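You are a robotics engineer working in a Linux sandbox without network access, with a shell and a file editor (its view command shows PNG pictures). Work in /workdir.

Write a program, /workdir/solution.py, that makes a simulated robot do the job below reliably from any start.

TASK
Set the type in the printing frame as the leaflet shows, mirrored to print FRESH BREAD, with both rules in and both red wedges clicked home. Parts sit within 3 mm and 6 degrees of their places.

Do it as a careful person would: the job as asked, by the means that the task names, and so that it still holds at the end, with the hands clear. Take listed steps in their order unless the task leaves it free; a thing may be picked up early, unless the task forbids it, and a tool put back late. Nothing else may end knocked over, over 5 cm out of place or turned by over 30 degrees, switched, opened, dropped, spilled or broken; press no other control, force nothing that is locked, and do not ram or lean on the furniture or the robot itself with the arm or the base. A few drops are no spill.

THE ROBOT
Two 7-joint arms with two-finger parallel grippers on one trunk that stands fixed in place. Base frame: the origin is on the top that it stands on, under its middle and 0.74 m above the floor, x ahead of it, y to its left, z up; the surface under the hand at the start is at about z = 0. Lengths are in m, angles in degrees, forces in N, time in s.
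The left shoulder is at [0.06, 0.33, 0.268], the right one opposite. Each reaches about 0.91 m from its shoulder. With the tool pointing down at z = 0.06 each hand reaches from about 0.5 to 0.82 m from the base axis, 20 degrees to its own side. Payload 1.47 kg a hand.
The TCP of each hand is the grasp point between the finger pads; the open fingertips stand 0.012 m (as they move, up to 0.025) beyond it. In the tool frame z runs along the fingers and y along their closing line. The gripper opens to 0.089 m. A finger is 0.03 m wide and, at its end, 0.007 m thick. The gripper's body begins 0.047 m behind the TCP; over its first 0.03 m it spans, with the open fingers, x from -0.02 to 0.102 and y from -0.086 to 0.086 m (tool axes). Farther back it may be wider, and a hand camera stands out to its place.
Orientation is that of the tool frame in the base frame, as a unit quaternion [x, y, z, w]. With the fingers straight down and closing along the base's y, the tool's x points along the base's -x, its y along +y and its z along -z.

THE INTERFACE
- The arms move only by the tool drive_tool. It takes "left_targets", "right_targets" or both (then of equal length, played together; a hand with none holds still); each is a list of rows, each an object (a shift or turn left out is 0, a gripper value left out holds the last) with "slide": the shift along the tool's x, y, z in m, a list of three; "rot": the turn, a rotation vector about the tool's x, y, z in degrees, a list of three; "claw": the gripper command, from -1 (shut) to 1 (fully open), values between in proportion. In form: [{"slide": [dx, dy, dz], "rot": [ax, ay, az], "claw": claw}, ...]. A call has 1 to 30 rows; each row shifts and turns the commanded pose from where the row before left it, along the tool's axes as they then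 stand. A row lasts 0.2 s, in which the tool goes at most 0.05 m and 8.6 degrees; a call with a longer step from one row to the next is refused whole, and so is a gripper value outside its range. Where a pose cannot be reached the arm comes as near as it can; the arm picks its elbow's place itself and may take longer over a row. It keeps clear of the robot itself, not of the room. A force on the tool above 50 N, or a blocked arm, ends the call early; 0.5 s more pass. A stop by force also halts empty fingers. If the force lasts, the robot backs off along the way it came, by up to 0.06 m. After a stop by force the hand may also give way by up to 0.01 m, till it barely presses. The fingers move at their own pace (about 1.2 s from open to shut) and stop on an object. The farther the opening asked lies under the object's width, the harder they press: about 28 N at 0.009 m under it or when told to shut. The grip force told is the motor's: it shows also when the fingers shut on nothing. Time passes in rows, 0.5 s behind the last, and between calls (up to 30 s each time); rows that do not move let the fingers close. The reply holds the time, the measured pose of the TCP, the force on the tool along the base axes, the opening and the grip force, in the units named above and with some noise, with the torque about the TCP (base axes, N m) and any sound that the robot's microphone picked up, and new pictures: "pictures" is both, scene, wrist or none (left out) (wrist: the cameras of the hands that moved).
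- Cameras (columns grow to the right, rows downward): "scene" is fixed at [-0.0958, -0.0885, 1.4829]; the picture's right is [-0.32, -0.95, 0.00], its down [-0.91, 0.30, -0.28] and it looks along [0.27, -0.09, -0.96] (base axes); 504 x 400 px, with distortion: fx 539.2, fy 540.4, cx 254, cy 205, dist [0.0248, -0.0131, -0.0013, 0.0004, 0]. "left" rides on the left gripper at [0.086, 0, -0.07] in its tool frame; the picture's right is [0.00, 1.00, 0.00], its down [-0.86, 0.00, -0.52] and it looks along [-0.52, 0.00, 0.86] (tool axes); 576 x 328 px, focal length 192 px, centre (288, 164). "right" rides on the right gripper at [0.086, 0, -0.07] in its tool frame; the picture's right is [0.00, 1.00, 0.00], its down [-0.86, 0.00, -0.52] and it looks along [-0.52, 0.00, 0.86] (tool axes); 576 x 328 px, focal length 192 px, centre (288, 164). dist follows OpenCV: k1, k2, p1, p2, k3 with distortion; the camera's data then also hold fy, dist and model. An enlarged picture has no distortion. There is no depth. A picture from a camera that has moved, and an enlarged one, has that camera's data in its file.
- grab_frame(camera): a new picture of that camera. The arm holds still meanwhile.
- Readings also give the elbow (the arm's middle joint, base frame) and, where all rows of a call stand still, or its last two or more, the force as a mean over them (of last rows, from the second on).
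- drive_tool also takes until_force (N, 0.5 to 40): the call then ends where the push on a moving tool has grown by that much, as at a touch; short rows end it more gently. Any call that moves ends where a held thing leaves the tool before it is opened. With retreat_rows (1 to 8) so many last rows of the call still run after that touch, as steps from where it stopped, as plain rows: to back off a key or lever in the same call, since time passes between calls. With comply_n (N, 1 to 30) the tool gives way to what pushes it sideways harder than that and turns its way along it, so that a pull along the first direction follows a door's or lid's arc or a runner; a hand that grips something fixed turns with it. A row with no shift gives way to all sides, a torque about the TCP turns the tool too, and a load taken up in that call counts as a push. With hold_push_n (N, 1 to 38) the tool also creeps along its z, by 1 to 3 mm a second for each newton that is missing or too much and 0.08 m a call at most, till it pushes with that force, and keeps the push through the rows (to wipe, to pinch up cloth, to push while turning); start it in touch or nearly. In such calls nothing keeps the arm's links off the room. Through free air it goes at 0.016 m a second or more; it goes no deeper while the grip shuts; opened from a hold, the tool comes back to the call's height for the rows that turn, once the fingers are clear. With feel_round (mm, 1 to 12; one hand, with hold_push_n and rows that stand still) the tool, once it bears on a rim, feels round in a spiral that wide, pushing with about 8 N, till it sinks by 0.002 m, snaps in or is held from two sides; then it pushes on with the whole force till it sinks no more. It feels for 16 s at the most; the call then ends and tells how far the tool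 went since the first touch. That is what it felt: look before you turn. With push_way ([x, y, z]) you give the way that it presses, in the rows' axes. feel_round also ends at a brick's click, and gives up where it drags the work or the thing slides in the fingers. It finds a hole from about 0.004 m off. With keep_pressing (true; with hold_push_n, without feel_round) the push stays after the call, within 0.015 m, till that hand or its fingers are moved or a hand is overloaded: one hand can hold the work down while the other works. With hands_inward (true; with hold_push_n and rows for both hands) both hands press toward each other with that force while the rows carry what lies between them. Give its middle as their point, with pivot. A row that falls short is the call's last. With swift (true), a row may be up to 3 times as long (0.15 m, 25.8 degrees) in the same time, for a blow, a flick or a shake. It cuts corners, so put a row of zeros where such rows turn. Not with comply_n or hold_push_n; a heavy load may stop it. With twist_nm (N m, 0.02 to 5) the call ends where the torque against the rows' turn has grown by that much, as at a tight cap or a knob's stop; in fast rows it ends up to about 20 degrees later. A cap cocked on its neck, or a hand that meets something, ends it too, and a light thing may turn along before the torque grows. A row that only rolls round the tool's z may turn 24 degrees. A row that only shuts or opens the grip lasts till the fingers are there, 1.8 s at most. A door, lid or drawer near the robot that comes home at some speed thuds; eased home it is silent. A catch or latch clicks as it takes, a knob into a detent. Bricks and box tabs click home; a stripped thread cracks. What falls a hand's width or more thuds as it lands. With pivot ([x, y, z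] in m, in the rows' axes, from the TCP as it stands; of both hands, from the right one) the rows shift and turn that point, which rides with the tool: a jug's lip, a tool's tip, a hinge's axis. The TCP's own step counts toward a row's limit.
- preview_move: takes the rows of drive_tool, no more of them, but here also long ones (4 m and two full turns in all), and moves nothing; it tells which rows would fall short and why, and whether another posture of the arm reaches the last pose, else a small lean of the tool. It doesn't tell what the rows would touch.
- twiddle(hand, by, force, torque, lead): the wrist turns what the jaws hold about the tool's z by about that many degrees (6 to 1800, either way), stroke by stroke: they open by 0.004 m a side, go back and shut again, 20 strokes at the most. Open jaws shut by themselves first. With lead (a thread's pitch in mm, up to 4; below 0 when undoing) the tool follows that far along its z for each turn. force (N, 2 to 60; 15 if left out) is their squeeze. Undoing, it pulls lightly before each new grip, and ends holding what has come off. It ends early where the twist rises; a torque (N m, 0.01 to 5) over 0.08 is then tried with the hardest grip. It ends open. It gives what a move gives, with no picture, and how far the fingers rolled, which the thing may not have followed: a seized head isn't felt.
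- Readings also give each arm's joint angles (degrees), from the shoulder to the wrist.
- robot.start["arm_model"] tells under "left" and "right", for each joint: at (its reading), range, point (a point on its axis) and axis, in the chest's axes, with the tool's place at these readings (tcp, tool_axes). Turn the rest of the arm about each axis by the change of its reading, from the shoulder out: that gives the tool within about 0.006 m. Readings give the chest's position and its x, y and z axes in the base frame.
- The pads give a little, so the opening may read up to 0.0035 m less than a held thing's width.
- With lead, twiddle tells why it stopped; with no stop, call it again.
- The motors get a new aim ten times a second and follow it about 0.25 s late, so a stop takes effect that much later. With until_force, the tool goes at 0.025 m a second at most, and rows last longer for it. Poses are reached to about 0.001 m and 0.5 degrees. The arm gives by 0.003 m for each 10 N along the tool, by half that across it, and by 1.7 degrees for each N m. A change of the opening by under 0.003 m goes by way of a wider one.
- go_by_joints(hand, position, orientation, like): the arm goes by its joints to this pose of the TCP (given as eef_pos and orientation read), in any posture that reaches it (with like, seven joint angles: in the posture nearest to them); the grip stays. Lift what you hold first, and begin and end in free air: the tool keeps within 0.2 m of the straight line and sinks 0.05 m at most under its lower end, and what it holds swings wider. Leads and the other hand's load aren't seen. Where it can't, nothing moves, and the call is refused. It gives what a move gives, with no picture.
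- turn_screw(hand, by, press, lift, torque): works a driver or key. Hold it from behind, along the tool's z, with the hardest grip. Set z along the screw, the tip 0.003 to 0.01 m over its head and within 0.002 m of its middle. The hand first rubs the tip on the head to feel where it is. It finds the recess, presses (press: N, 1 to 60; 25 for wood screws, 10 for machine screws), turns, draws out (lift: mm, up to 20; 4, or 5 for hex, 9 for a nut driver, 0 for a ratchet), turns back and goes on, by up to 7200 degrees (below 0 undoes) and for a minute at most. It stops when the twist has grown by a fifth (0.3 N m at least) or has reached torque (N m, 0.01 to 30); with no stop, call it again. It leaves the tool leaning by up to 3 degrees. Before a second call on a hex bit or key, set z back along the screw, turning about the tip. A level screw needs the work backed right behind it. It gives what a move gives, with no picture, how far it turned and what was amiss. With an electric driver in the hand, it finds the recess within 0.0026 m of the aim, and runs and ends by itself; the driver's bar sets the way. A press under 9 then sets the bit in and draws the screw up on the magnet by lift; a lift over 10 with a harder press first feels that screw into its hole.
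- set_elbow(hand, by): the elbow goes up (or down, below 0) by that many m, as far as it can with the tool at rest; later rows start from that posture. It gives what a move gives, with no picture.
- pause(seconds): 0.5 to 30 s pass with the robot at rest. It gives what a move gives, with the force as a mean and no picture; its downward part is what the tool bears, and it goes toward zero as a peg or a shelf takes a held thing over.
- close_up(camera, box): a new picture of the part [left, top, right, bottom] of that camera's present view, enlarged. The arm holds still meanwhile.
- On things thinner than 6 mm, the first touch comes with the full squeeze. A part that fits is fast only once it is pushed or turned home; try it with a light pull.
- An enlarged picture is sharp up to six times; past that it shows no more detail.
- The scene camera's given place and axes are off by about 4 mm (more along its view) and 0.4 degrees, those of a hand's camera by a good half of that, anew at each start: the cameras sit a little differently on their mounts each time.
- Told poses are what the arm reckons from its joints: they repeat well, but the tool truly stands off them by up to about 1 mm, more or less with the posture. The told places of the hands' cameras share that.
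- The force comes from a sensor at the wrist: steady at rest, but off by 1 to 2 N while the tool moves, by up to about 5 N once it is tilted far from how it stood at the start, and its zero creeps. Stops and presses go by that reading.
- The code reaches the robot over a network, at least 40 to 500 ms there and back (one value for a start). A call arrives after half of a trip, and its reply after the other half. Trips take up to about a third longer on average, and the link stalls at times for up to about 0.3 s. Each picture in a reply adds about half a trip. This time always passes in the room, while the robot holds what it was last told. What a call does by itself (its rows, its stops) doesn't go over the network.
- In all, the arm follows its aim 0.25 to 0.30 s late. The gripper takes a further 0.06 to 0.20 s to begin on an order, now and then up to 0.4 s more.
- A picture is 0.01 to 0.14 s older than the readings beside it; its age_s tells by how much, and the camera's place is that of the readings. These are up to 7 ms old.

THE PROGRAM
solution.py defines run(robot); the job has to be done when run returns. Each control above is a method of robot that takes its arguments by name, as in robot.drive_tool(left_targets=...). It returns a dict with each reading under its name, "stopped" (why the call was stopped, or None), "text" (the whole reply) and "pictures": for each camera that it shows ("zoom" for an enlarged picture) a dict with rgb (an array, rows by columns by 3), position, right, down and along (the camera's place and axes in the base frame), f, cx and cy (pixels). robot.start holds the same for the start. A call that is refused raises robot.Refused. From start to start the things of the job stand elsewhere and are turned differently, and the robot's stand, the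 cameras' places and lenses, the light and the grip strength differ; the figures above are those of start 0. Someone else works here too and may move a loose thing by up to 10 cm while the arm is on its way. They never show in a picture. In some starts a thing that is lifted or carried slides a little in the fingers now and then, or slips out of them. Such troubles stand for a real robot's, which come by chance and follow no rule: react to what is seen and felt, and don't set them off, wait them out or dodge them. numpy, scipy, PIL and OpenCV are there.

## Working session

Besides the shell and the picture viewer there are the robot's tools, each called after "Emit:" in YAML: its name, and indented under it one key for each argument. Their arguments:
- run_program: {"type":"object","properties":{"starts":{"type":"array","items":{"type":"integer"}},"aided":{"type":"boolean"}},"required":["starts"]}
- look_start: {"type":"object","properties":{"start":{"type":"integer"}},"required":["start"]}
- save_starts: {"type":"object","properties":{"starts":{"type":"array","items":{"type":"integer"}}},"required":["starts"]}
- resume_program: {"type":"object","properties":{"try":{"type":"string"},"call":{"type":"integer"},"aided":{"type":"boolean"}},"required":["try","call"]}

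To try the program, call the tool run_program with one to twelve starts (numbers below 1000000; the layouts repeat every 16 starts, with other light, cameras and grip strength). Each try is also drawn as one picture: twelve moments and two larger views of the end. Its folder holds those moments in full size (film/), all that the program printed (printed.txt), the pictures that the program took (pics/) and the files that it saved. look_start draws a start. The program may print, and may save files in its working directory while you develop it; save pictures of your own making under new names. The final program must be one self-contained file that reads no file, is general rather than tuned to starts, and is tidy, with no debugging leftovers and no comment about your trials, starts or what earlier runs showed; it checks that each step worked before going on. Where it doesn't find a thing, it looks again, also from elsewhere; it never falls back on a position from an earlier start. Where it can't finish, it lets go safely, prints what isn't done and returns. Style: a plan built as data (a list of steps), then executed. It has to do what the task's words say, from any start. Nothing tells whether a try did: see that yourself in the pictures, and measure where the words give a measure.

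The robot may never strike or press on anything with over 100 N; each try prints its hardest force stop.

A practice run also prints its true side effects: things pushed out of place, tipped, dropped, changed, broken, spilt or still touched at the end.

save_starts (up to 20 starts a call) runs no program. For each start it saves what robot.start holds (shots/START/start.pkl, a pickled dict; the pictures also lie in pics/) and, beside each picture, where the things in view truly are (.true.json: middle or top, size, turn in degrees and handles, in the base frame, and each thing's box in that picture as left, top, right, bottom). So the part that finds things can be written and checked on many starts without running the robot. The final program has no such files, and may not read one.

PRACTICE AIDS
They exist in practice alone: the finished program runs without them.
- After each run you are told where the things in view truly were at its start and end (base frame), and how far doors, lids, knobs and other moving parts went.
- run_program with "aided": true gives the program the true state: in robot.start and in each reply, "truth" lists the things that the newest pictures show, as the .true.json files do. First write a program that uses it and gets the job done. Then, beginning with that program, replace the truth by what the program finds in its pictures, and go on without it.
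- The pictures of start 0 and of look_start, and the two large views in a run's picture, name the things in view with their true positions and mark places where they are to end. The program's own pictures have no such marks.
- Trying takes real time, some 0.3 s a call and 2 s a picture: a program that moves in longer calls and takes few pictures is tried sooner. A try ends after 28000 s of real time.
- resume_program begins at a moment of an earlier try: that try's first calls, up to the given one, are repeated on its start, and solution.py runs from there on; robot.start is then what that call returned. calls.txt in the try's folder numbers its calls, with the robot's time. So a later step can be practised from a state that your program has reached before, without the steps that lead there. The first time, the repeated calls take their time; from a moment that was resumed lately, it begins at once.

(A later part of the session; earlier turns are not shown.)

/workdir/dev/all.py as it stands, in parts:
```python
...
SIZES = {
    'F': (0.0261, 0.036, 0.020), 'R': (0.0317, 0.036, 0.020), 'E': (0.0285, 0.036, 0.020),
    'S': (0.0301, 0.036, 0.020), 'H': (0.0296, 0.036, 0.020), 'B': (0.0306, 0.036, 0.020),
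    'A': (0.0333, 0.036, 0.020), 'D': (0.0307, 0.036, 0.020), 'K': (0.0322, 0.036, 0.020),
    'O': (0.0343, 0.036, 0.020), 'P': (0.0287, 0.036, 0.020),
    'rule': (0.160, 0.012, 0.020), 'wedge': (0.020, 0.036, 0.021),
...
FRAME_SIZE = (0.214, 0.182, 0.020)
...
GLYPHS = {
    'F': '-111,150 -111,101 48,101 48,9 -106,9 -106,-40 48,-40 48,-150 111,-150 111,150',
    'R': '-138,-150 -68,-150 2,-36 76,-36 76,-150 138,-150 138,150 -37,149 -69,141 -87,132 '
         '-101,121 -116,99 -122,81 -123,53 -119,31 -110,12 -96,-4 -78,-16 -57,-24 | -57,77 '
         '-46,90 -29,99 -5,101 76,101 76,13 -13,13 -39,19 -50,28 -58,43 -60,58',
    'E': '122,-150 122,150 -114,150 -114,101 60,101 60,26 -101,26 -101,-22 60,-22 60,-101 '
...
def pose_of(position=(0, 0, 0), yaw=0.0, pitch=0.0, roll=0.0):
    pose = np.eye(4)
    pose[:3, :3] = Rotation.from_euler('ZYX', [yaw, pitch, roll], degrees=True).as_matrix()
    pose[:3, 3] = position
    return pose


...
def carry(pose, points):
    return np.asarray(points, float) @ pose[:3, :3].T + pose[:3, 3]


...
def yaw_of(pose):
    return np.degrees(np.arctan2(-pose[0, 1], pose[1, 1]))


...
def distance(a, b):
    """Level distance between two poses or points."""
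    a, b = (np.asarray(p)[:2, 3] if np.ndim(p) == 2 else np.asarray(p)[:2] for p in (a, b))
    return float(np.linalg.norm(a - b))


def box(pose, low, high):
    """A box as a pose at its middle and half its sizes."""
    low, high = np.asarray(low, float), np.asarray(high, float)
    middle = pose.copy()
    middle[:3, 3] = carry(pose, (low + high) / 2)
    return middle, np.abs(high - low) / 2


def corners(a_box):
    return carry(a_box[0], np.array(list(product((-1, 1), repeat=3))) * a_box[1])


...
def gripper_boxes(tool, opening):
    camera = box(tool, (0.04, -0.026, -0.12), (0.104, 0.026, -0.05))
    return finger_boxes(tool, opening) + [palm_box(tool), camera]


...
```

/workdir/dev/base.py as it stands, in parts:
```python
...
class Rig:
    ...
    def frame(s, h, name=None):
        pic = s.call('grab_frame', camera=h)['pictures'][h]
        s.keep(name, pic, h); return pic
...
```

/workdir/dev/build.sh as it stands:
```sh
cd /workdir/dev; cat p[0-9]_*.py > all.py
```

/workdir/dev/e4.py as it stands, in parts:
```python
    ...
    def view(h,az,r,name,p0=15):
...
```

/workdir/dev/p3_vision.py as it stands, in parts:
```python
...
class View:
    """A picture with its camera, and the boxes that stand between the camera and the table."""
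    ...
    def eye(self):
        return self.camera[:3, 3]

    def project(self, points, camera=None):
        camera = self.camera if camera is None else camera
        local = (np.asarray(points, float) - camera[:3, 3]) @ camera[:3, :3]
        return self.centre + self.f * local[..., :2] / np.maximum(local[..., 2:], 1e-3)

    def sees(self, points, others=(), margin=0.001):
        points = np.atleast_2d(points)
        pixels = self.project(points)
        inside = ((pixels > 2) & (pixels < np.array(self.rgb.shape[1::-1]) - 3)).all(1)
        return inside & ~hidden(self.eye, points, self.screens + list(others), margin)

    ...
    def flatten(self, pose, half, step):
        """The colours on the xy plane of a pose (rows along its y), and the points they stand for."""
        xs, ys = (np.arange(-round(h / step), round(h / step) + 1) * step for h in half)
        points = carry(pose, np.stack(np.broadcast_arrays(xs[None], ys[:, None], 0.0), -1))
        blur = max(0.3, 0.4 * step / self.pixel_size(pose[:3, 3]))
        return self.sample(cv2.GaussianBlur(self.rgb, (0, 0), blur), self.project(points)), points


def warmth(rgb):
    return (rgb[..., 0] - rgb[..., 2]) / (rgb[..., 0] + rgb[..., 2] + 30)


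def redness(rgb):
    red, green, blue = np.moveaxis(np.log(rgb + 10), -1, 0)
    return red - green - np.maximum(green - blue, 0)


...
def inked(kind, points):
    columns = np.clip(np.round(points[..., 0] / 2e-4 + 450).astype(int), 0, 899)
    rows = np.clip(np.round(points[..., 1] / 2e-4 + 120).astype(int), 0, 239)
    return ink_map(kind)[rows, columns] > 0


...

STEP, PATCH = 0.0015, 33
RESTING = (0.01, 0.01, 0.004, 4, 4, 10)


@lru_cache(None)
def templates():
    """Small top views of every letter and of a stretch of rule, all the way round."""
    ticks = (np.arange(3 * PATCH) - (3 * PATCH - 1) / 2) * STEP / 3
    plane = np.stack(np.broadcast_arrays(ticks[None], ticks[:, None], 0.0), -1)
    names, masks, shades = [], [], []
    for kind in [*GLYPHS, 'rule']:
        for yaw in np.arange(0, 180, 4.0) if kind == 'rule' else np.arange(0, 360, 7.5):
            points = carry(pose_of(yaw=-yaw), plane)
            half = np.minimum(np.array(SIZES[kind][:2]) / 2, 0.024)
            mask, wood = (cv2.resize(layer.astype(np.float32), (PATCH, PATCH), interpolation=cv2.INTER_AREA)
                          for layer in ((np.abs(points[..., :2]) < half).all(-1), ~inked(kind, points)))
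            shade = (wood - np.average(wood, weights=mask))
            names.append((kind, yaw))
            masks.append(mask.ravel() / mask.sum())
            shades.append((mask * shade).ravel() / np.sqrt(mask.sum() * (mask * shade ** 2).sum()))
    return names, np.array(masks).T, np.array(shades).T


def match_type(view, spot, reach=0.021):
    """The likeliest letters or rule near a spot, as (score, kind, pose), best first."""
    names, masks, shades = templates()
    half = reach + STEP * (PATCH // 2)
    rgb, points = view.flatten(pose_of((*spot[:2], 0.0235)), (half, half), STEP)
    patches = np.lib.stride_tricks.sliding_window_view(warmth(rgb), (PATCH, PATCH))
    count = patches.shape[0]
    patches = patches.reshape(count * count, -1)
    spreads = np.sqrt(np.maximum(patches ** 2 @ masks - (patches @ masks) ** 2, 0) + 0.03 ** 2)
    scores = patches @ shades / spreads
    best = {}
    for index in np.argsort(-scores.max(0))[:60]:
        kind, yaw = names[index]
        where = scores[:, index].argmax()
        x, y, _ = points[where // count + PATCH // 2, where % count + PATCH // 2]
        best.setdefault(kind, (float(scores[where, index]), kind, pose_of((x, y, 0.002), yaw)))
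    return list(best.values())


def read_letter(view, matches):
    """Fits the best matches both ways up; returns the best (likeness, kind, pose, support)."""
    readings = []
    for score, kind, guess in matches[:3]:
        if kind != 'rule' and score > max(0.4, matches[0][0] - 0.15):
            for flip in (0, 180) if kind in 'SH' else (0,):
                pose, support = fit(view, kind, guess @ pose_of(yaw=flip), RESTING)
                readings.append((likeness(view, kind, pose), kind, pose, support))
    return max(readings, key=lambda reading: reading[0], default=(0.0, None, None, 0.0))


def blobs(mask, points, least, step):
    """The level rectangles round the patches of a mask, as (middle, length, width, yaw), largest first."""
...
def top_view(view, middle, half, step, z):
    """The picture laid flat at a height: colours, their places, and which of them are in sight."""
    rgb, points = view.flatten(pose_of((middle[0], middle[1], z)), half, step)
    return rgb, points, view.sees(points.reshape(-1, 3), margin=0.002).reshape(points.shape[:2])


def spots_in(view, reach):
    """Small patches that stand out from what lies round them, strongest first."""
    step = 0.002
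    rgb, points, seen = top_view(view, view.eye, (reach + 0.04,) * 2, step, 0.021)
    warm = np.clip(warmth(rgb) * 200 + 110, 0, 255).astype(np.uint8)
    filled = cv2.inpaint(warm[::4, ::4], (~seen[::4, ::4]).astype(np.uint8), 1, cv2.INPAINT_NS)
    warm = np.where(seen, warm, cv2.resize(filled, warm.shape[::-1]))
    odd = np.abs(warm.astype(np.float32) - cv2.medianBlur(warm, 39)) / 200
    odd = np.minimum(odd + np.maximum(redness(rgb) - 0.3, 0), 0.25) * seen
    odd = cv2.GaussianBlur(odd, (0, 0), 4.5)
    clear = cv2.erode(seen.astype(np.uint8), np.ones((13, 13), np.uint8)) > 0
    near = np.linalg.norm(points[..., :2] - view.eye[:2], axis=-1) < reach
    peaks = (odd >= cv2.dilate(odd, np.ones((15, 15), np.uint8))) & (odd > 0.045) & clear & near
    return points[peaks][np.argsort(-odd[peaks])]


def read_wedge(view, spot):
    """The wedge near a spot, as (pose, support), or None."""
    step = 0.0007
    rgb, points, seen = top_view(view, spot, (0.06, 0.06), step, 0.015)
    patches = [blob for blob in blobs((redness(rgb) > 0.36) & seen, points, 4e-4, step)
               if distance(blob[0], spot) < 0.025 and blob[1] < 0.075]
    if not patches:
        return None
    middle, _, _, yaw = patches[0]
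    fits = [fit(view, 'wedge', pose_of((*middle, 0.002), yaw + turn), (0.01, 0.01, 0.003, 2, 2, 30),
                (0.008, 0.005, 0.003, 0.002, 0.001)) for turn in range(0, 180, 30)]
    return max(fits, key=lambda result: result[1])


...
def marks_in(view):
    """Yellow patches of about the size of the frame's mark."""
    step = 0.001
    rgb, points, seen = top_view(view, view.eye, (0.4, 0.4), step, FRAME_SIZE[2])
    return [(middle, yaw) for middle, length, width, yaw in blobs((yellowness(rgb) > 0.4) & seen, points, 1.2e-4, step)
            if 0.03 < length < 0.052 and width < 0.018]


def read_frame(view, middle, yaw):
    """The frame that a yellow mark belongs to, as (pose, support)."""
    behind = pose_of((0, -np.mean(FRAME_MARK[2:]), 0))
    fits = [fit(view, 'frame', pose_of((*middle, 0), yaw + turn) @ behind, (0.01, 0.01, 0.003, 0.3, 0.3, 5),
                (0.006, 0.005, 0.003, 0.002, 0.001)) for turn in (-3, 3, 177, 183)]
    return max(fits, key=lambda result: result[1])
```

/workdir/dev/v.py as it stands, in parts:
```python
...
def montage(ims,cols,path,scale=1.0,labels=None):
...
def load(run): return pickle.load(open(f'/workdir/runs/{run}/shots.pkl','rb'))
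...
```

View /tmp/m0.png

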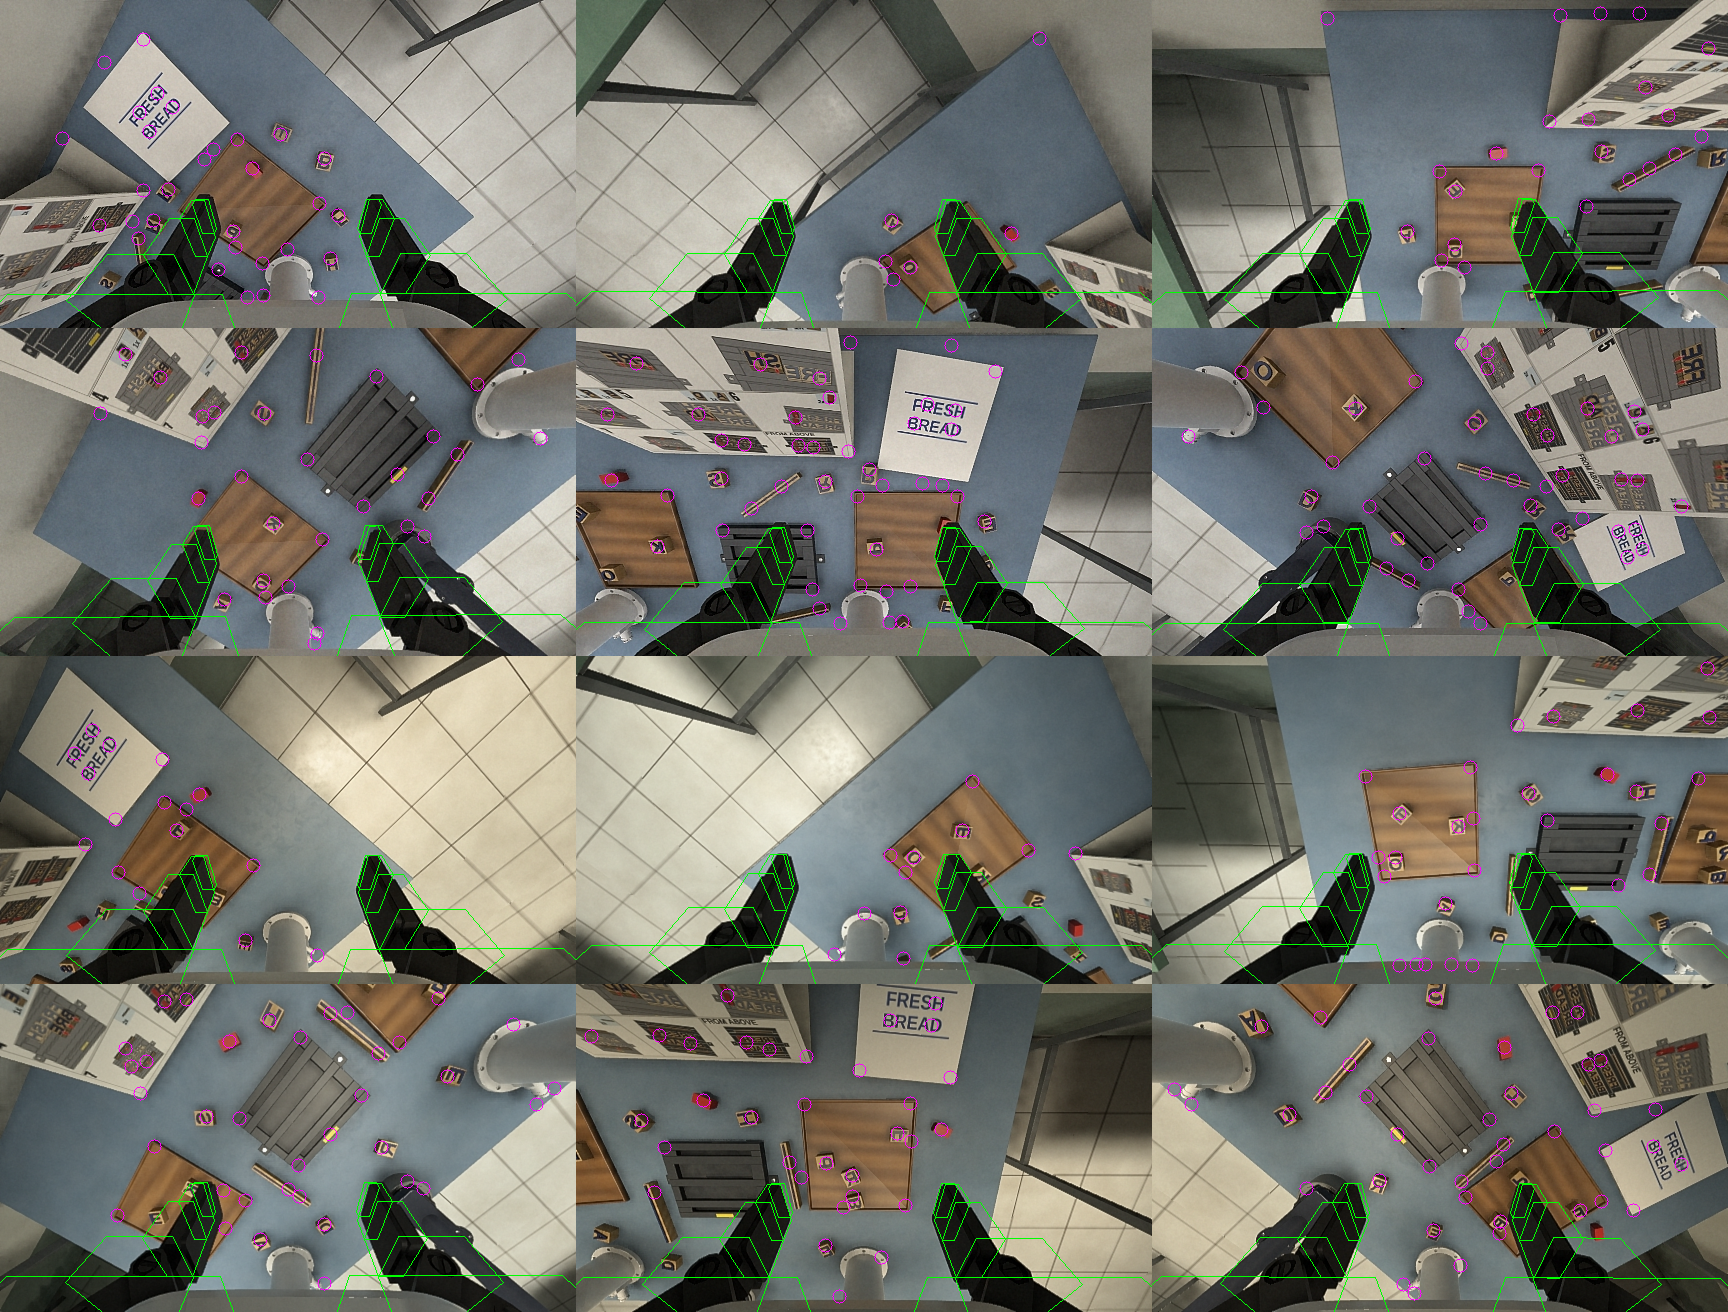

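```bash
cd /workdir/dev; python3 - <<'EOF'
s=open('p3_vision.py').read()
a=s.index("STEP, PATCH"); b=s.index("def read_letter")
s=s[:a]+'''RESTING = (0.01, 0.01, 0.004, 4, 4, 10)


@lru_cache(None)
def templates(step):
    """Small top views of every letter and of a stretch of rule, all the way round."""
    side = int(0.05 / step) | 1
    ticks = (np.arange(4 * side) - (4 * side - 1) / 2) * step / 4
    plane = np.stack(np.broadcast_arrays(ticks[None], ticks[:, None], 0.0), -1)
    names, masks, shades = [], [], []
    for kind in [*GLYPHS, 'rule']:
        half = np.minimum(np.array(SIZES[kind][:2]) / 2, 0.024)
        for yaw in np.arange(0, 180, step * 2500) if kind == 'rule' else np.arange(0, 360, step * 5000):
            points = carry(pose_of(yaw=-yaw), plane)
            mask, wood = (cv2.resize(layer.astype(np.float32), (side, side), interpolation=cv2.INTER_AREA)
                          for layer in ((np.abs(points[..., :2]) < half).all(-1), ~inked(kind, points)))
            shade = wood - np.average(wood, weights=mask)
            names.append((kind, yaw))
            masks.append(mask.ravel() / mask.sum())
            shades.append((mask * shade).ravel() / np.sqrt(mask.sum() * (mask * shade ** 2).sum()))
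    return side, names, np.array(masks).T, np.array(shades).T


def correlate(rgb, wanted, step):
    """How well each template fits at each wanted pixel of a top view."""
    side, _, masks, shades = templates(step)
    padded = np.pad(warmth(rgb), side // 2, mode='edge')
    patches = np.lib.stride_tricks.sliding_window_view(padded, (side, side))[wanted].reshape(-1, side * side)
    return patches @ shades / np.sqrt(np.maximum(patches ** 2 @ masks - (patches @ masks) ** 2, 0) + 0.03 ** 2)


def match_type(view, spot, reach=0.015):
    """The likeliest letters or rule near a spot, as (score, kind, pose), best first."""
    step = 0.0015
    rgb, points = view.flatten(pose_of((*spot[:2], 0.0235)), (reach + 0.026,) * 2, step)
    wanted = np.linalg.norm(points[..., :2] - spot[:2], axis=-1) < reach
    scores = correlate(rgb, wanted, step)
    best = {}
    for index in np.argsort(-scores.max(0))[:60]:
        kind, yaw = templates(step)[1][index]
        x, y, _ = points[wanted][scores[:, index].argmax()]
        best.setdefault(kind, (float(scores[:, index].max()), kind, pose_of((x, y, 0.002), yaw)))
    return list(best.values())


'''+s[b:]
a=s.index("def spots_in"); b=s.index("def read_wedge")
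s=s[:a]+'''def spots_in(view, reach):
    """Places that look like a letter, a rule or a wedge, as (score, place), best first."""
    step = 0.0025
    rgb, points, seen = top_view(view, view.eye, (reach + 0.03,) * 2, step, 0.0235)
    seen &= np.linalg.norm(points[..., :2] - view.eye[:2], axis=-1) < reach
    warm = warmth(rgb)
    busy = cv2.blur(np.abs(warm - cv2.blur(warm, (5, 5))), (7, 7)) > 0.012
    wanted = busy & (cv2.erode(seen.astype(np.uint8), np.ones((9, 9), np.uint8)) > 0)
    scores = np.zeros(wanted.shape, np.float32)
    scores[wanted] = correlate(rgb, wanted, step).max(1, initial=0)
    peaks = (scores >= cv2.dilate(scores, np.ones((17, 17), np.uint8))) & (scores > 0.3)
    spots = list(zip(scores[peaks], points[peaks][:, :2]))
    spots += [(1.0, blob[0]) for blob in blobs((redness(rgb) > 0.36) & seen, points, 3e-4, step)]
    return sorted(spots, key=lambda spot: -spot[0])


'''+s[b:]
open('p3_vision.py','w').write(s)
EOF
sh build.sh
cat > t2.py <<'EOF'
from all import *
from v import *
import glob,time
np.set_printoptions(precision=2,suppress=True,legacy='1.25',linewidth=200)
def mk(p):
    T=np.eye(4); T[:3,3],T[:3,:3]=p['tool']
    return View(p,screens=gripper_boxes(T,0.0888)[:-1])
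t0=time.time(); ims=[]
for run in sorted(glob.glob('/workdir/runs/007_*')):
    S=load(run.split('/')[-1]); T={'z|%s|%s'%(t['name'],tuple(t['centre'])):t for t in S['truth']}
    lf=[t for t in S['truth'] if t['name']=='leaflet']
    allsp=[]
    for k in S:
        if k[:2]=='s_':
            v=mk(S[k]); sp=spots_in(v,0.55); allsp+=[s for s in sp if -0.08<s[1][0]<0.68 and abs(s[1][1])<0.85]
    used=set(); out=[]
    for k,t in T.items():
        if any(w in k for w in('block','wedge','rule')):
            lim=0.015 if 'rule' not in k else 0.08
            ids=[i for i,s in enumerate(allsp) if distance(s[1],t['centre'])<lim]; used|=set(ids)
            out.append('%s%.2f'%(k[9] if 'letter' in k else k[3],max([allsp[i][0] for i in ids],default=0)))
    fp=np.array([s[0] for i,s in enumerate(allsp) if i not in used])
    print(run[-2:],' '.join(out),'FP',[(int((fp>th).sum())) for th in (.3,.4,.45,.5,.55,.6,.7)])
print(time.time()-t0)
EOF
python3 t2.py
```

```text
t0 f0.76 r0.76 e0.00 s0.54 h0.68 b0.00 r0.71 e0.60 a0.83 d0.00 i0.53 i0.54 o1.00 o1.00 k0.78 p0.72 FP [296, 280, 231, 107, 17, 9, 1]
t1 f0.74 r0.73 s0.47 h0.00 b0.00 r0.65 e0.00 a0.62 d0.67 i0.52 i0.52 o1.00 o1.00 p0.77 k0.57 o0.60 e0.59 FP [325, 305, 236, 93, 24, 11, 0]
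13 f0.55 r0.00 e0.58 s0.61 h0.70 b0.63 r0.54 e0.49 a0.75 d0.77 i0.52 i0.54 o1.00 k0.76 o1.00 p0.71 o0.68 FP [298, 272, 213, 122, 26, 10, 0]
15 f0.50 r0.60 e0.50 s0.59 h0.00 b0.50 r0.66 e0.62 a0.00 d0.56 i0.50 i0.54 o1.00 o1.00 k0.79 p0.74 o0.75 FP [378, 353, 288, 110, 20, 12, 5]
t2 f0.70 r0.49 e0.53 s0.00 h0.60 b0.63 r0.66 e0.69 a0.78 d0.74 i0.52 i0.52 o1.00 o1.00 k0.69 p0.73 o0.79 FP [266, 251, 204, 105, 20, 5, 0]
t4 f0.68 r0.72 e0.56 s0.00 h0.73 b0.00 r0.75 e0.56 a0.69 d0.68 i0.51 i0.54 o1.00 o1.00 p0.74 o0.60 k0.81 FP [344, 329, 261, 120, 24, 13, 1]
t7 f0.63 r0.61 e0.48 s0.00 h0.67 b0.59 r0.00 e0.63 a0.65 d0.57 i0.51 i0.78 o1.00 o1.00 k0.65 o0.63 p0.69 FP [329, 311, 246, 128, 13, 5, 2]
t9 f0.60 r0.54 e0.48 s0.56 h0.69 b0.58 r0.55 e0.00 a0.00 d0.45 i0.65 i0.51 o1.00 o1.00 o0.50 k0.75 p0.64 FP [278, 255, 183, 65, 3, 0, 0]
13.765105962753296
```

```bash
cd /workdir/dev; grep STOP ../runs/005_start7/printed.txt | sort | uniq -c; python3 - <<'EOF'
s=open('p3_vision.py').read()
a=s.index("def spots_in"); b=s.index("def read_wedge")
s=s[:a]+'''def spots_in(view, middle, half):
    """Places that look like a wedge ('wedge') or like a letter or rule ('type'), the clearest first."""
    step = 0.0025
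    rgb, points, seen = top_view(view, middle, np.add(half, 0.03), step, 0.0235)
    warm = warmth(rgb)
    busy = cv2.blur(np.abs(warm - cv2.blur(warm, (5, 5))), (7, 7)) > 0.01
    wanted = busy & (cv2.erode(seen.astype(np.uint8), np.ones((11, 11), np.uint8), borderValue=0) > 0)
    scores = np.zeros(wanted.shape, np.float32)
    scores[wanted] = correlate(rgb, wanted, step).max(1, initial=0)
    peaks = (scores >= cv2.dilate(scores, np.ones((15, 15), np.uint8))) & (scores > 0.55)
    return ([('wedge', blob[0]) for blob in blobs((redness(rgb) > 0.36) & seen, points, 4e-4, step)]
            + [('type', point[:2]) for point in points[peaks][np.argsort(-scores[peaks])]])


'''+s[b:]
s+='''

def read_leaflet(view, frame):
    """The middle of the leaflet's foot, where pale paper meets the table behind the frame."""
    step, best = 0.002, (-np.inf, None)
    for yaw in np.arange(-12, 12.1, 1.5):
        area = frame @ pose_of((0, 0.26, 0), yaw)
        rgb, points = view.flatten(area, (0.36, 0.12), step)
        seen = view.sees(points.reshape(-1, 3)).reshape(points.shape[:2])
        pale = np.log(rgb[..., 0] + 10) - 2 * np.maximum(warmth(rgb) - 0.2, 0)
        rise = np.clip(pale[4:] - pale[:-4], -0.25, 0.25) - 0.1
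        sums = cv2.blur(rise * (seen[4:] & seen[:-4]), (int(LEAFLET[0] / step), 3), borderType=cv2.BORDER_CONSTANT)
        row, column = np.unravel_index(sums.argmax(), sums.shape)
        if sums[row, column] > best[0]:
            best = (float(sums[row, column]), pose_of((*points[row + 2, column, :2], 0), yaw_of(area)))
    return best
'''
open('p3_vision.py','w').write(s)
s=open('p0_head.py').read()
s+='''LEAFLET = (0.42, 0.30, 24.0)        # width, height along the sheet, lean
'''
open('p0_head.py','w').write(s)
s=open('p2_geom.py').read()
s+='''

def frame_box(frame):
    width, depth, height = FRAME_SIZE
    return box(frame, (-width / 2, -depth / 2, 0), (width / 2, depth / 2, height))


def leaflet_box(foot):
    width, height, lean = LEAFLET
    return box(foot @ pose_of(roll=-lean), (-width / 2, 0, 0), (width / 2, 0.14, height))
'''
open('p2_geom.py','w').write(s)
EOF
sh build.sh
cat > t3.py <<'EOF'
from all import *
from v import *
import glob,time
np.set_printoptions(precision=3,suppress=True,legacy='1.25',linewidth=200)
def mk(p):
    T=np.eye(4); T[:3,3],T[:3,:3]=p['tool']
    return View(p,screens=gripper_boxes(T,0.0888)[:-1])
ims=[]
for run in sorted(glob.glob('/workdir/runs/007_*')):
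    S=load(run.split('/')[-1])
    lf=[t for t in S['truth'] if t['name']=='leaflet']
    out=[]
    for k in ('s_left_in','s_right_in'):
        v=mk(S[k]); F=max([read_frame(v,*m) for m in marks_in(v)],key=lambda r:r[1])[0]
        F=pose_of((*F[:2,3],0),yaw_of(F))
        sc,L=read_leaflet(v,F); out.append((round(sc,3),L[:2,3],round(yaw_of(L),1)))
    print(run[-2:],out,lf and (np.array(lf[0]['centre'][:2])-[0.0965,0],lf[0]['yaw']))
    if run[-2:] in ('15','t9','t4'):
      for k in ('s_left_mid','s_right_mid','s_right_in'):
        v=mk(S[k]); im=S[k]['rgb'].copy(); c=corners(leaflet_box(L))[[0,1,5,4]]
        cv2.polylines(im,[v.project(c).astype(np.int32)],True,(0,255,0),1)
        for b in (box(np.eye(4),(-0.11,-0.03,0.06),(0.07,0.03,0.11)),box(np.eye(4),(-0.05,-0.05,0),(0.05,0.05,0.06))):
            cv2.polylines(im,[cv2.convexHull(v.project(corners(b)).astype(np.int32))],True,(255,0,0),1)
        ims.append(im)
montage(ims,3,'/tmp/m0.png')
EOF
python3 t3.py
```

```text
      1 STOP drive_tool stopped in row 3 (left hand): the force on the tool changed by as much as was asked; the commanded pose now lies on the row's line, as far along as the tool got
      1 STOP drive_tool stopped in row 6 (left hand): the force on the tool changed by as much as was asked; the commanded pose now lies on the row's line, as far along as the tool got
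      3 STOP drive_tool stopped in row 7 (left hand): the force on the tool changed by as much as was asked; the commanded pose now lies on the row's line, as far along as the tool got
      1 STOP drive_tool stopped in row 8 (left hand): the force on the tool changed by as much as was asked; the commanded pose now lies on the row's line, as far along as the tool got
      1 STOP drive_tool stopped in row 9 (left hand): the force on the tool changed by as much as was asked; the commanded pose now lies on the row's line, as far along as the tool got
t0 [(0.023, array([ 0.514, -0.242]), -94.6), (0.15, array([ 0.53 , -0.242]), -90.2)] (array([ 0.526, -0.241]), -90.0)
t1 [(0.15, array([0.499, 0.231]), -86.8), (0.039, array([0.495, 0.216]), -86.6)] (array([0.495, 0.223]), -86.0)
13 [(0.062, array([ 0.553, -0.113]), -91.5), (0.145, array([ 0.556, -0.13 ]), -90.2)] (array([ 0.553, -0.115]), -90.0)
15 [(0.098, array([ 0.461, -0.088]), -91.5), (0.15, array([ 0.467, -0.095]), -91.6)] (array([ 0.465, -0.097]), -91.0)
t2 [(0.015, array([ 0.552, -0.219]), -96.2), (0.147, array([ 0.568, -0.22 ]), -90.2)] (array([ 0.567, -0.221]), -91.0)
t4 [(0.101, array([ 0.543, -0.011]), -87.1), (0.111, array([ 0.546, -0.019]), -86.9)] (array([ 0.543, -0.007]), -87.0)
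t7 [(0.092, array([ 0.561, -0.015]), -91.6), (0.103, array([ 0.566, -0.024]), -91.7)] (array([ 0.567, -0.019]), -91.0)
t9 [(0.09, array([ 0.492, -0.08 ]), -91.4), (0.15, array([ 0.494, -0.091]), -90.1)] (array([ 0.492, -0.089]), -90.0)
```

View /tmp/m0.png

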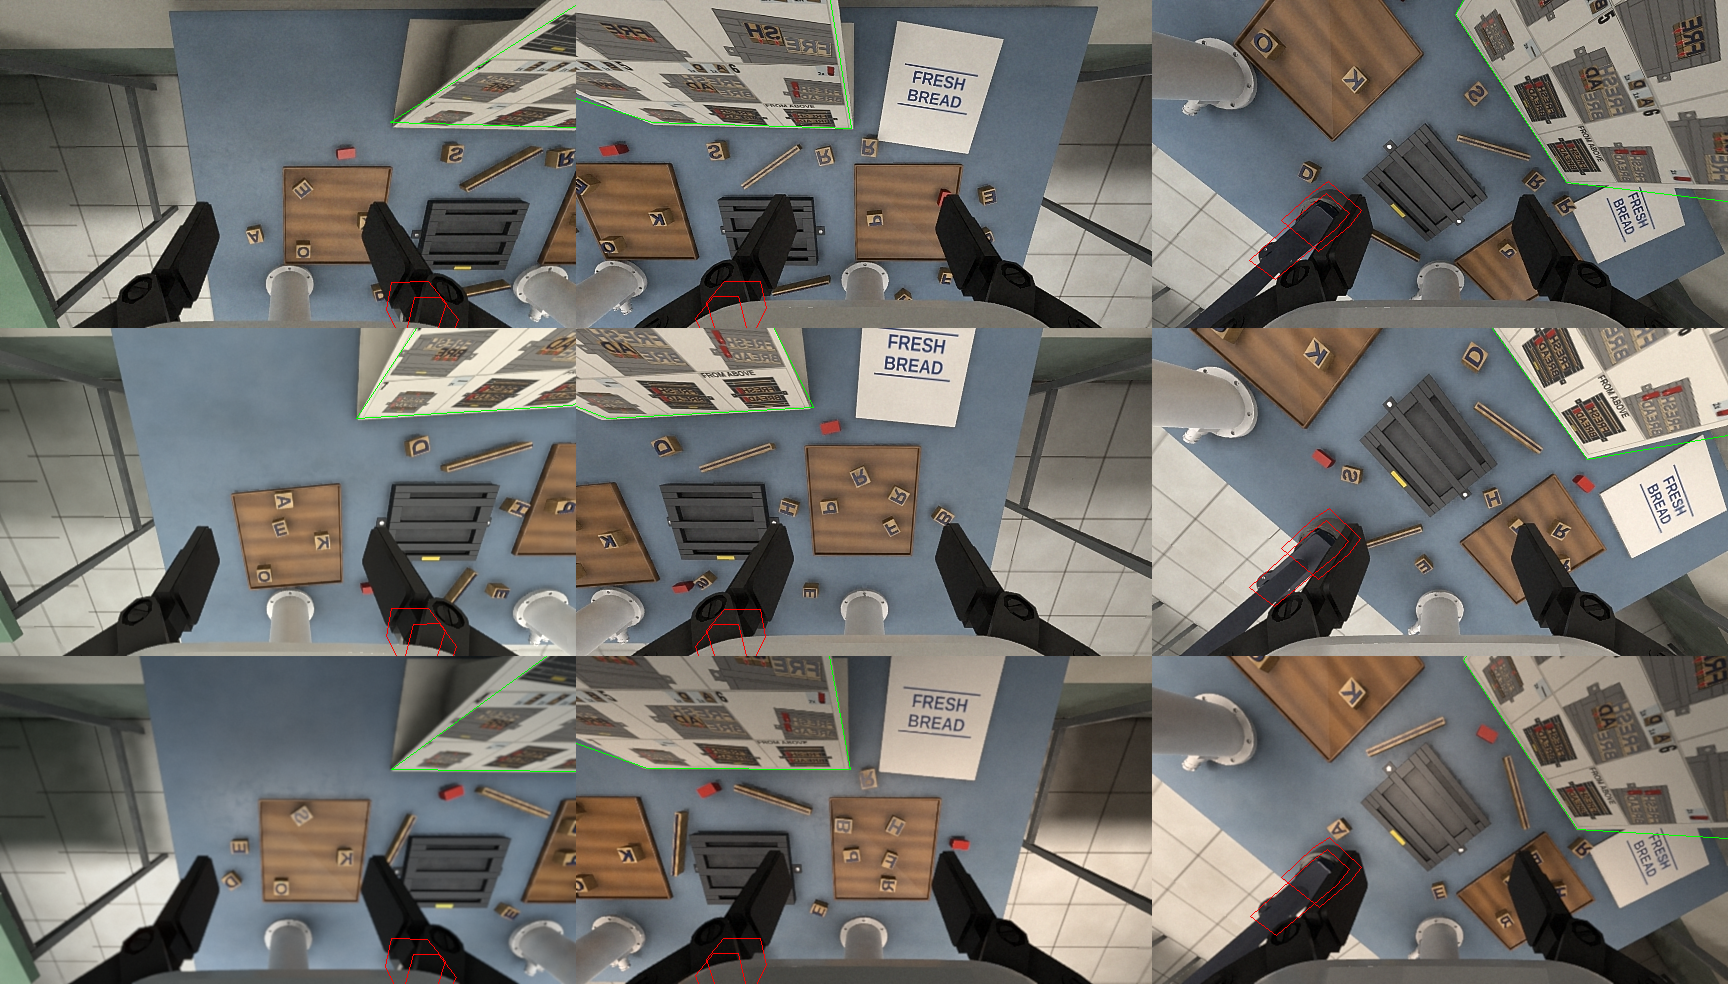

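```bash
cd /workdir/dev; ls -la; cat build.sh; cat p0_head.py; cat p2_geom.py
```

```text
total 124
drwxr-xr-x 2 agent agent  4096 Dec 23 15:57 .
drwxr-xr-x 7 agent agent  4096 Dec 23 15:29 ..
-rw-r--r-- 1 agent agent 29876 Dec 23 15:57 all.py
-rw-r--r-- 1 agent agent  2892 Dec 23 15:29 base.py
-rw-r--r-- 1 agent agent    42 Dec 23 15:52 build.sh
-rw-r--r-- 1 agent agent  1153 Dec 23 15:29 e1.py
-rw-r--r-- 1 agent agent  1431 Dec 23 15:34 e2.py
-rw-r--r-- 1 agent agent  2086 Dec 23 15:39 e3.py
-rw-r--r-- 1 agent agent  2141 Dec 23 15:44 e4.py
-rw-r--r-- 1 agent agent  1408 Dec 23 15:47 g1.py
-rw-r--r-- 1 agent agent  3765 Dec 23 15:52 mkglyph.py
-rw-r--r-- 1 agent agent  1663 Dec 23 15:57 p0_head.py
-rw-r--r-- 1 agent agent  2693 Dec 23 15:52 p1_glyphs.py
-rw-r--r-- 1 agent agent  5506 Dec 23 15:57 p2_geom.py
-rw-r--r-- 1 agent agent 20014 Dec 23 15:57 p3_vision.py
-rw-r--r-- 1 agent agent  1091 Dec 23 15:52 t1.py
-rw-r--r-- 1 agent agent  1184 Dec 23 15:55 t2.py
-rw-r--r-- 1 agent agent  1262 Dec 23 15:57 t3.py
-rw-r--r-- 1 agent agent  1360 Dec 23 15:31 v.py
cd /workdir/dev; cat p[0-9]_*.py > all.py
"""Sets FRESH BREAD in the printing frame, as the leaflet shows.

Poses are 4 x 4 matrices in the base frame; lengths are in m and angles in degrees. A part's own
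frame stands at the middle of its foot, with x along the row (to the right) and y up the letter.
"""
from dataclasses import dataclass
from functools import lru_cache
from itertools import product

import cv2
import numpy as np
from scipy.optimize import least_squares
from scipy.spatial.transform import Rotation

# ---------------------------------------------------------------- the things of the job

# Width, depth and height of each body; the ink of letters and rules stands RELIEF above it.
SIZES = {
    'F': (0.0261, 0.036, 0.020), 'R': (0.0317, 0.036, 0.020), 'E': (0.0285, 0.036, 0.020),
    'S': (0.0301, 0.036, 0.020), 'H': (0.0296, 0.036, 0.020), 'B': (0.0306, 0.036, 0.020),
    'A': (0.0333, 0.036, 0.020), 'D': (0.0307, 0.036, 0.020), 'K': (0.0322, 0.036, 0.020),
    'O': (0.0343, 0.036, 0.020), 'P': (0.0287, 0.036, 0.020),
    'rule': (0.160, 0.012, 0.020), 'wedge': (0.020, 0.036, 0.021),
}
RELIEF = 0.003
STRIPE = (0.156, 0.004)             # the ink of a rule
WEDGE_FOOT = (0.014, 0.008)         # width of the wedge's foot and height of its taper

FRAME_SIZE = (0.214, 0.182, 0.020)
FRAME_FLOOR = 0.008
FRAME_MARK = (-0.020, 0.020, -0.0875, -0.0795)     # left, right, near, far
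POCKETS = {
    'far rule': (-0.075, 0.087, 0.062, 0.076),
    'far row': (-0.086, 0.0825, 0.008, 0.046),
    'near row': (-0.0905, 0.087, -0.046, -0.008),
    'near rule': (-0.075, 0.087, -0.076, -0.062),
}
BEVEL = 0.0004
LEAFLET = (0.42, 0.30, 24.0)        # width, height along the sheet, lean

# ---------------------------------------------------------------- geometry


def wrap(angle):
    return (angle + 180) % 360 - 180


def unit(v):
    v = np.asarray(v, float)
    return v / np.maximum(np.linalg.norm(v, axis=-1, keepdims=True), 1e-12)


def pose_of(position=(0, 0, 0), yaw=0.0, pitch=0.0, roll=0.0):
    pose = np.eye(4)
    pose[:3, :3] = Rotation.from_euler('ZYX', [yaw, pitch, roll], degrees=True).as_matrix()
    pose[:3, 3] = position
    return pose


def nudge(step):
    """The pose for three shifts and a rotation vector in radians."""
    pose = np.eye(4)
    pose[:3, :3] = Rotation.from_rotvec(step[3:6]).as_matrix()
    pose[:3, 3] = step[:3]
    return pose


def offset_of(pose):
    """The inverse of nudge."""
    return np.r_[pose[:3, 3], Rotation.from_matrix(pose[:3, :3]).as_rotvec()]


def inverse(pose):
    return np.linalg.inv(pose)


def carry(pose, points):
    return np.asarray(points, float) @ pose[:3, :3].T + pose[:3, 3]


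def shifted(pose, shift):
    """The pose moved along the base axes."""
    return pose_of(shift) @ pose


def yaw_of(pose):
    return np.degrees(np.arctan2(-pose[0, 1], pose[1, 1]))


def tilt_of(pose):
    return np.degrees(np.arccos(np.clip(pose[2, 2], -1, 1)))


def distance(a, b):
    """Level distance between two poses or points."""
    a, b = (np.asarray(p)[:2, 3] if np.ndim(p) == 2 else np.asarray(p)[:2] for p in (a, b))
    return float(np.linalg.norm(a - b))


def box(pose, low, high):
    """A box as a pose at its middle and half its sizes."""
    low, high = np.asarray(low, float), np.asarray(high, float)
    middle = pose.copy()
    middle[:3, 3] = carry(pose, (low + high) / 2)
    return middle, np.abs(high - low) / 2


def corners(a_box):
    return carry(a_box[0], np.array(list(product((-1, 1), repeat=3))) * a_box[1])


def hidden(eye, points, boxes, margin=0.0):
    """Which points lie behind any of the boxes, seen from the eye."""
    result = np.zeros(len(points), bool)
    for middle, half in boxes:
        start = (eye - middle[:3, 3]) @ middle[:3, :3]
        way = (points - eye) @ middle[:3, :3] + 1e-12
        a, b = (-half - margin - start) / way, (half + margin - start) / way
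        enter, leave = np.minimum(a, b).max(1), np.maximum(a, b).min(1)
        result |= (enter < leave) & (enter < 1) & (leave > 0)
    return result


def clearance(boxes, others):
    """The least gap between two sets of boxes, along separating axes; below 0 where they meet."""
    if not boxes or not others:
        return 1.0
    (a, ha), (b, hb) = (map(np.array, zip(*group)) for group in (boxes, others))
    ua, ub = np.broadcast_arrays(a[:, None, :3, :3].swapaxes(2, 3), b[None, :, :3, :3].swapaxes(2, 3))
    crossed = np.cross(ua[:, :, :, None], ub[:, :, None]).reshape(len(a), len(b), 9, 3)
    axes = unit(np.concatenate([ua, ub, crossed + 1e-9], 2))
    apart = np.abs(np.einsum('ijkx,ijx->ijk', axes, a[:, None, :3, 3] - b[None, :, :3, 3]))
    reach_a = (np.abs(axes @ ua.swapaxes(2, 3)) * ha[:, None, None]).sum(3)
    reach_b = (np.abs(axes @ ub.swapaxes(2, 3)) * hb[None, :, None]).sum(3)
    return float((apart - reach_a - reach_b).max(2).min())


def rectangle(left, right, near, far):
    return np.array([[left, near], [right, near], [right, far], [left, far]])


def centred(width, depth):
    return rectangle(-width / 2, width / 2, -depth / 2, depth / 2)


def along_loops(loops, z, spacing):
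    """Points along level closed loops, the loops' direction there and the normal to their right."""
    points, ways = [], []
    for loop in loops:
        for a, b in zip(loop, np.roll(loop, -1, 0)):
            count = max(1, int(np.linalg.norm(b - a) / spacing))
            for t in (np.arange(count) + 1) / (count + 1):
                points.append(np.r_[a + t * (b - a), z])
                ways.append(np.r_[unit(b - a), 0])
    ways = np.array(ways)
    return np.array(points), ways, np.cross(ways, [0, 0, 1])


def fingertip(opening):
    """How far the fingertips stand beyond the TCP."""
    return float(np.interp(opening, [0, 0.011, 0.022, 0.036, 0.047, 0.058, 0.089],
                           [0.0242, 0.025, 0.025, 0.0244, 0.0232, 0.0212, 0.012]))


def finger_boxes(tool, opening):
    tip, inner = fingertip(opening), opening / 2
    sections = [(0.012, inner, inner + 0.007, tip - 0.004, tip),
                (0.015, inner, inner + 0.007, tip - 0.017, tip - 0.004),
                (0.015, inner, inner + 0.012, tip - 0.036, tip - 0.017),
                (0.016, inner, inner + 0.026, tip - 0.052, tip - 0.036),
                (0.020, 0.02, inner + 0.042, -0.085, tip - 0.052)]
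    return [box(tool, (-x, side * y0, z0), (x, side * y1, z1))
            for x, y0, y1, z0, z1 in sections for side in (-1, 1)]


def palm_box(tool):
    return box(tool, (-0.04, -0.055, -0.25), (0.04, 0.055, -0.066))


def gripper_boxes(tool, opening):
    camera = box(tool, (0.04, -0.026, -0.12), (0.104, 0.026, -0.05))
    return finger_boxes(tool, opening) + [palm_box(tool), camera]


def part_box(kind, pose):
    width, depth, height = SIZES[kind]
    top = height + (0 if kind == 'wedge' else RELIEF)
    return box(pose, (-width / 2, -depth / 2, 0), (width / 2, depth / 2, top))


def frame_box(frame):
    width, depth, height = FRAME_SIZE
    return box(frame, (-width / 2, -depth / 2, 0), (width / 2, depth / 2, height))


def leaflet_box(foot):
    width, height, lean = LEAFLET
    return box(foot @ pose_of(roll=-lean), (-width / 2, 0, 0), (width / 2, 0.14, height))
```

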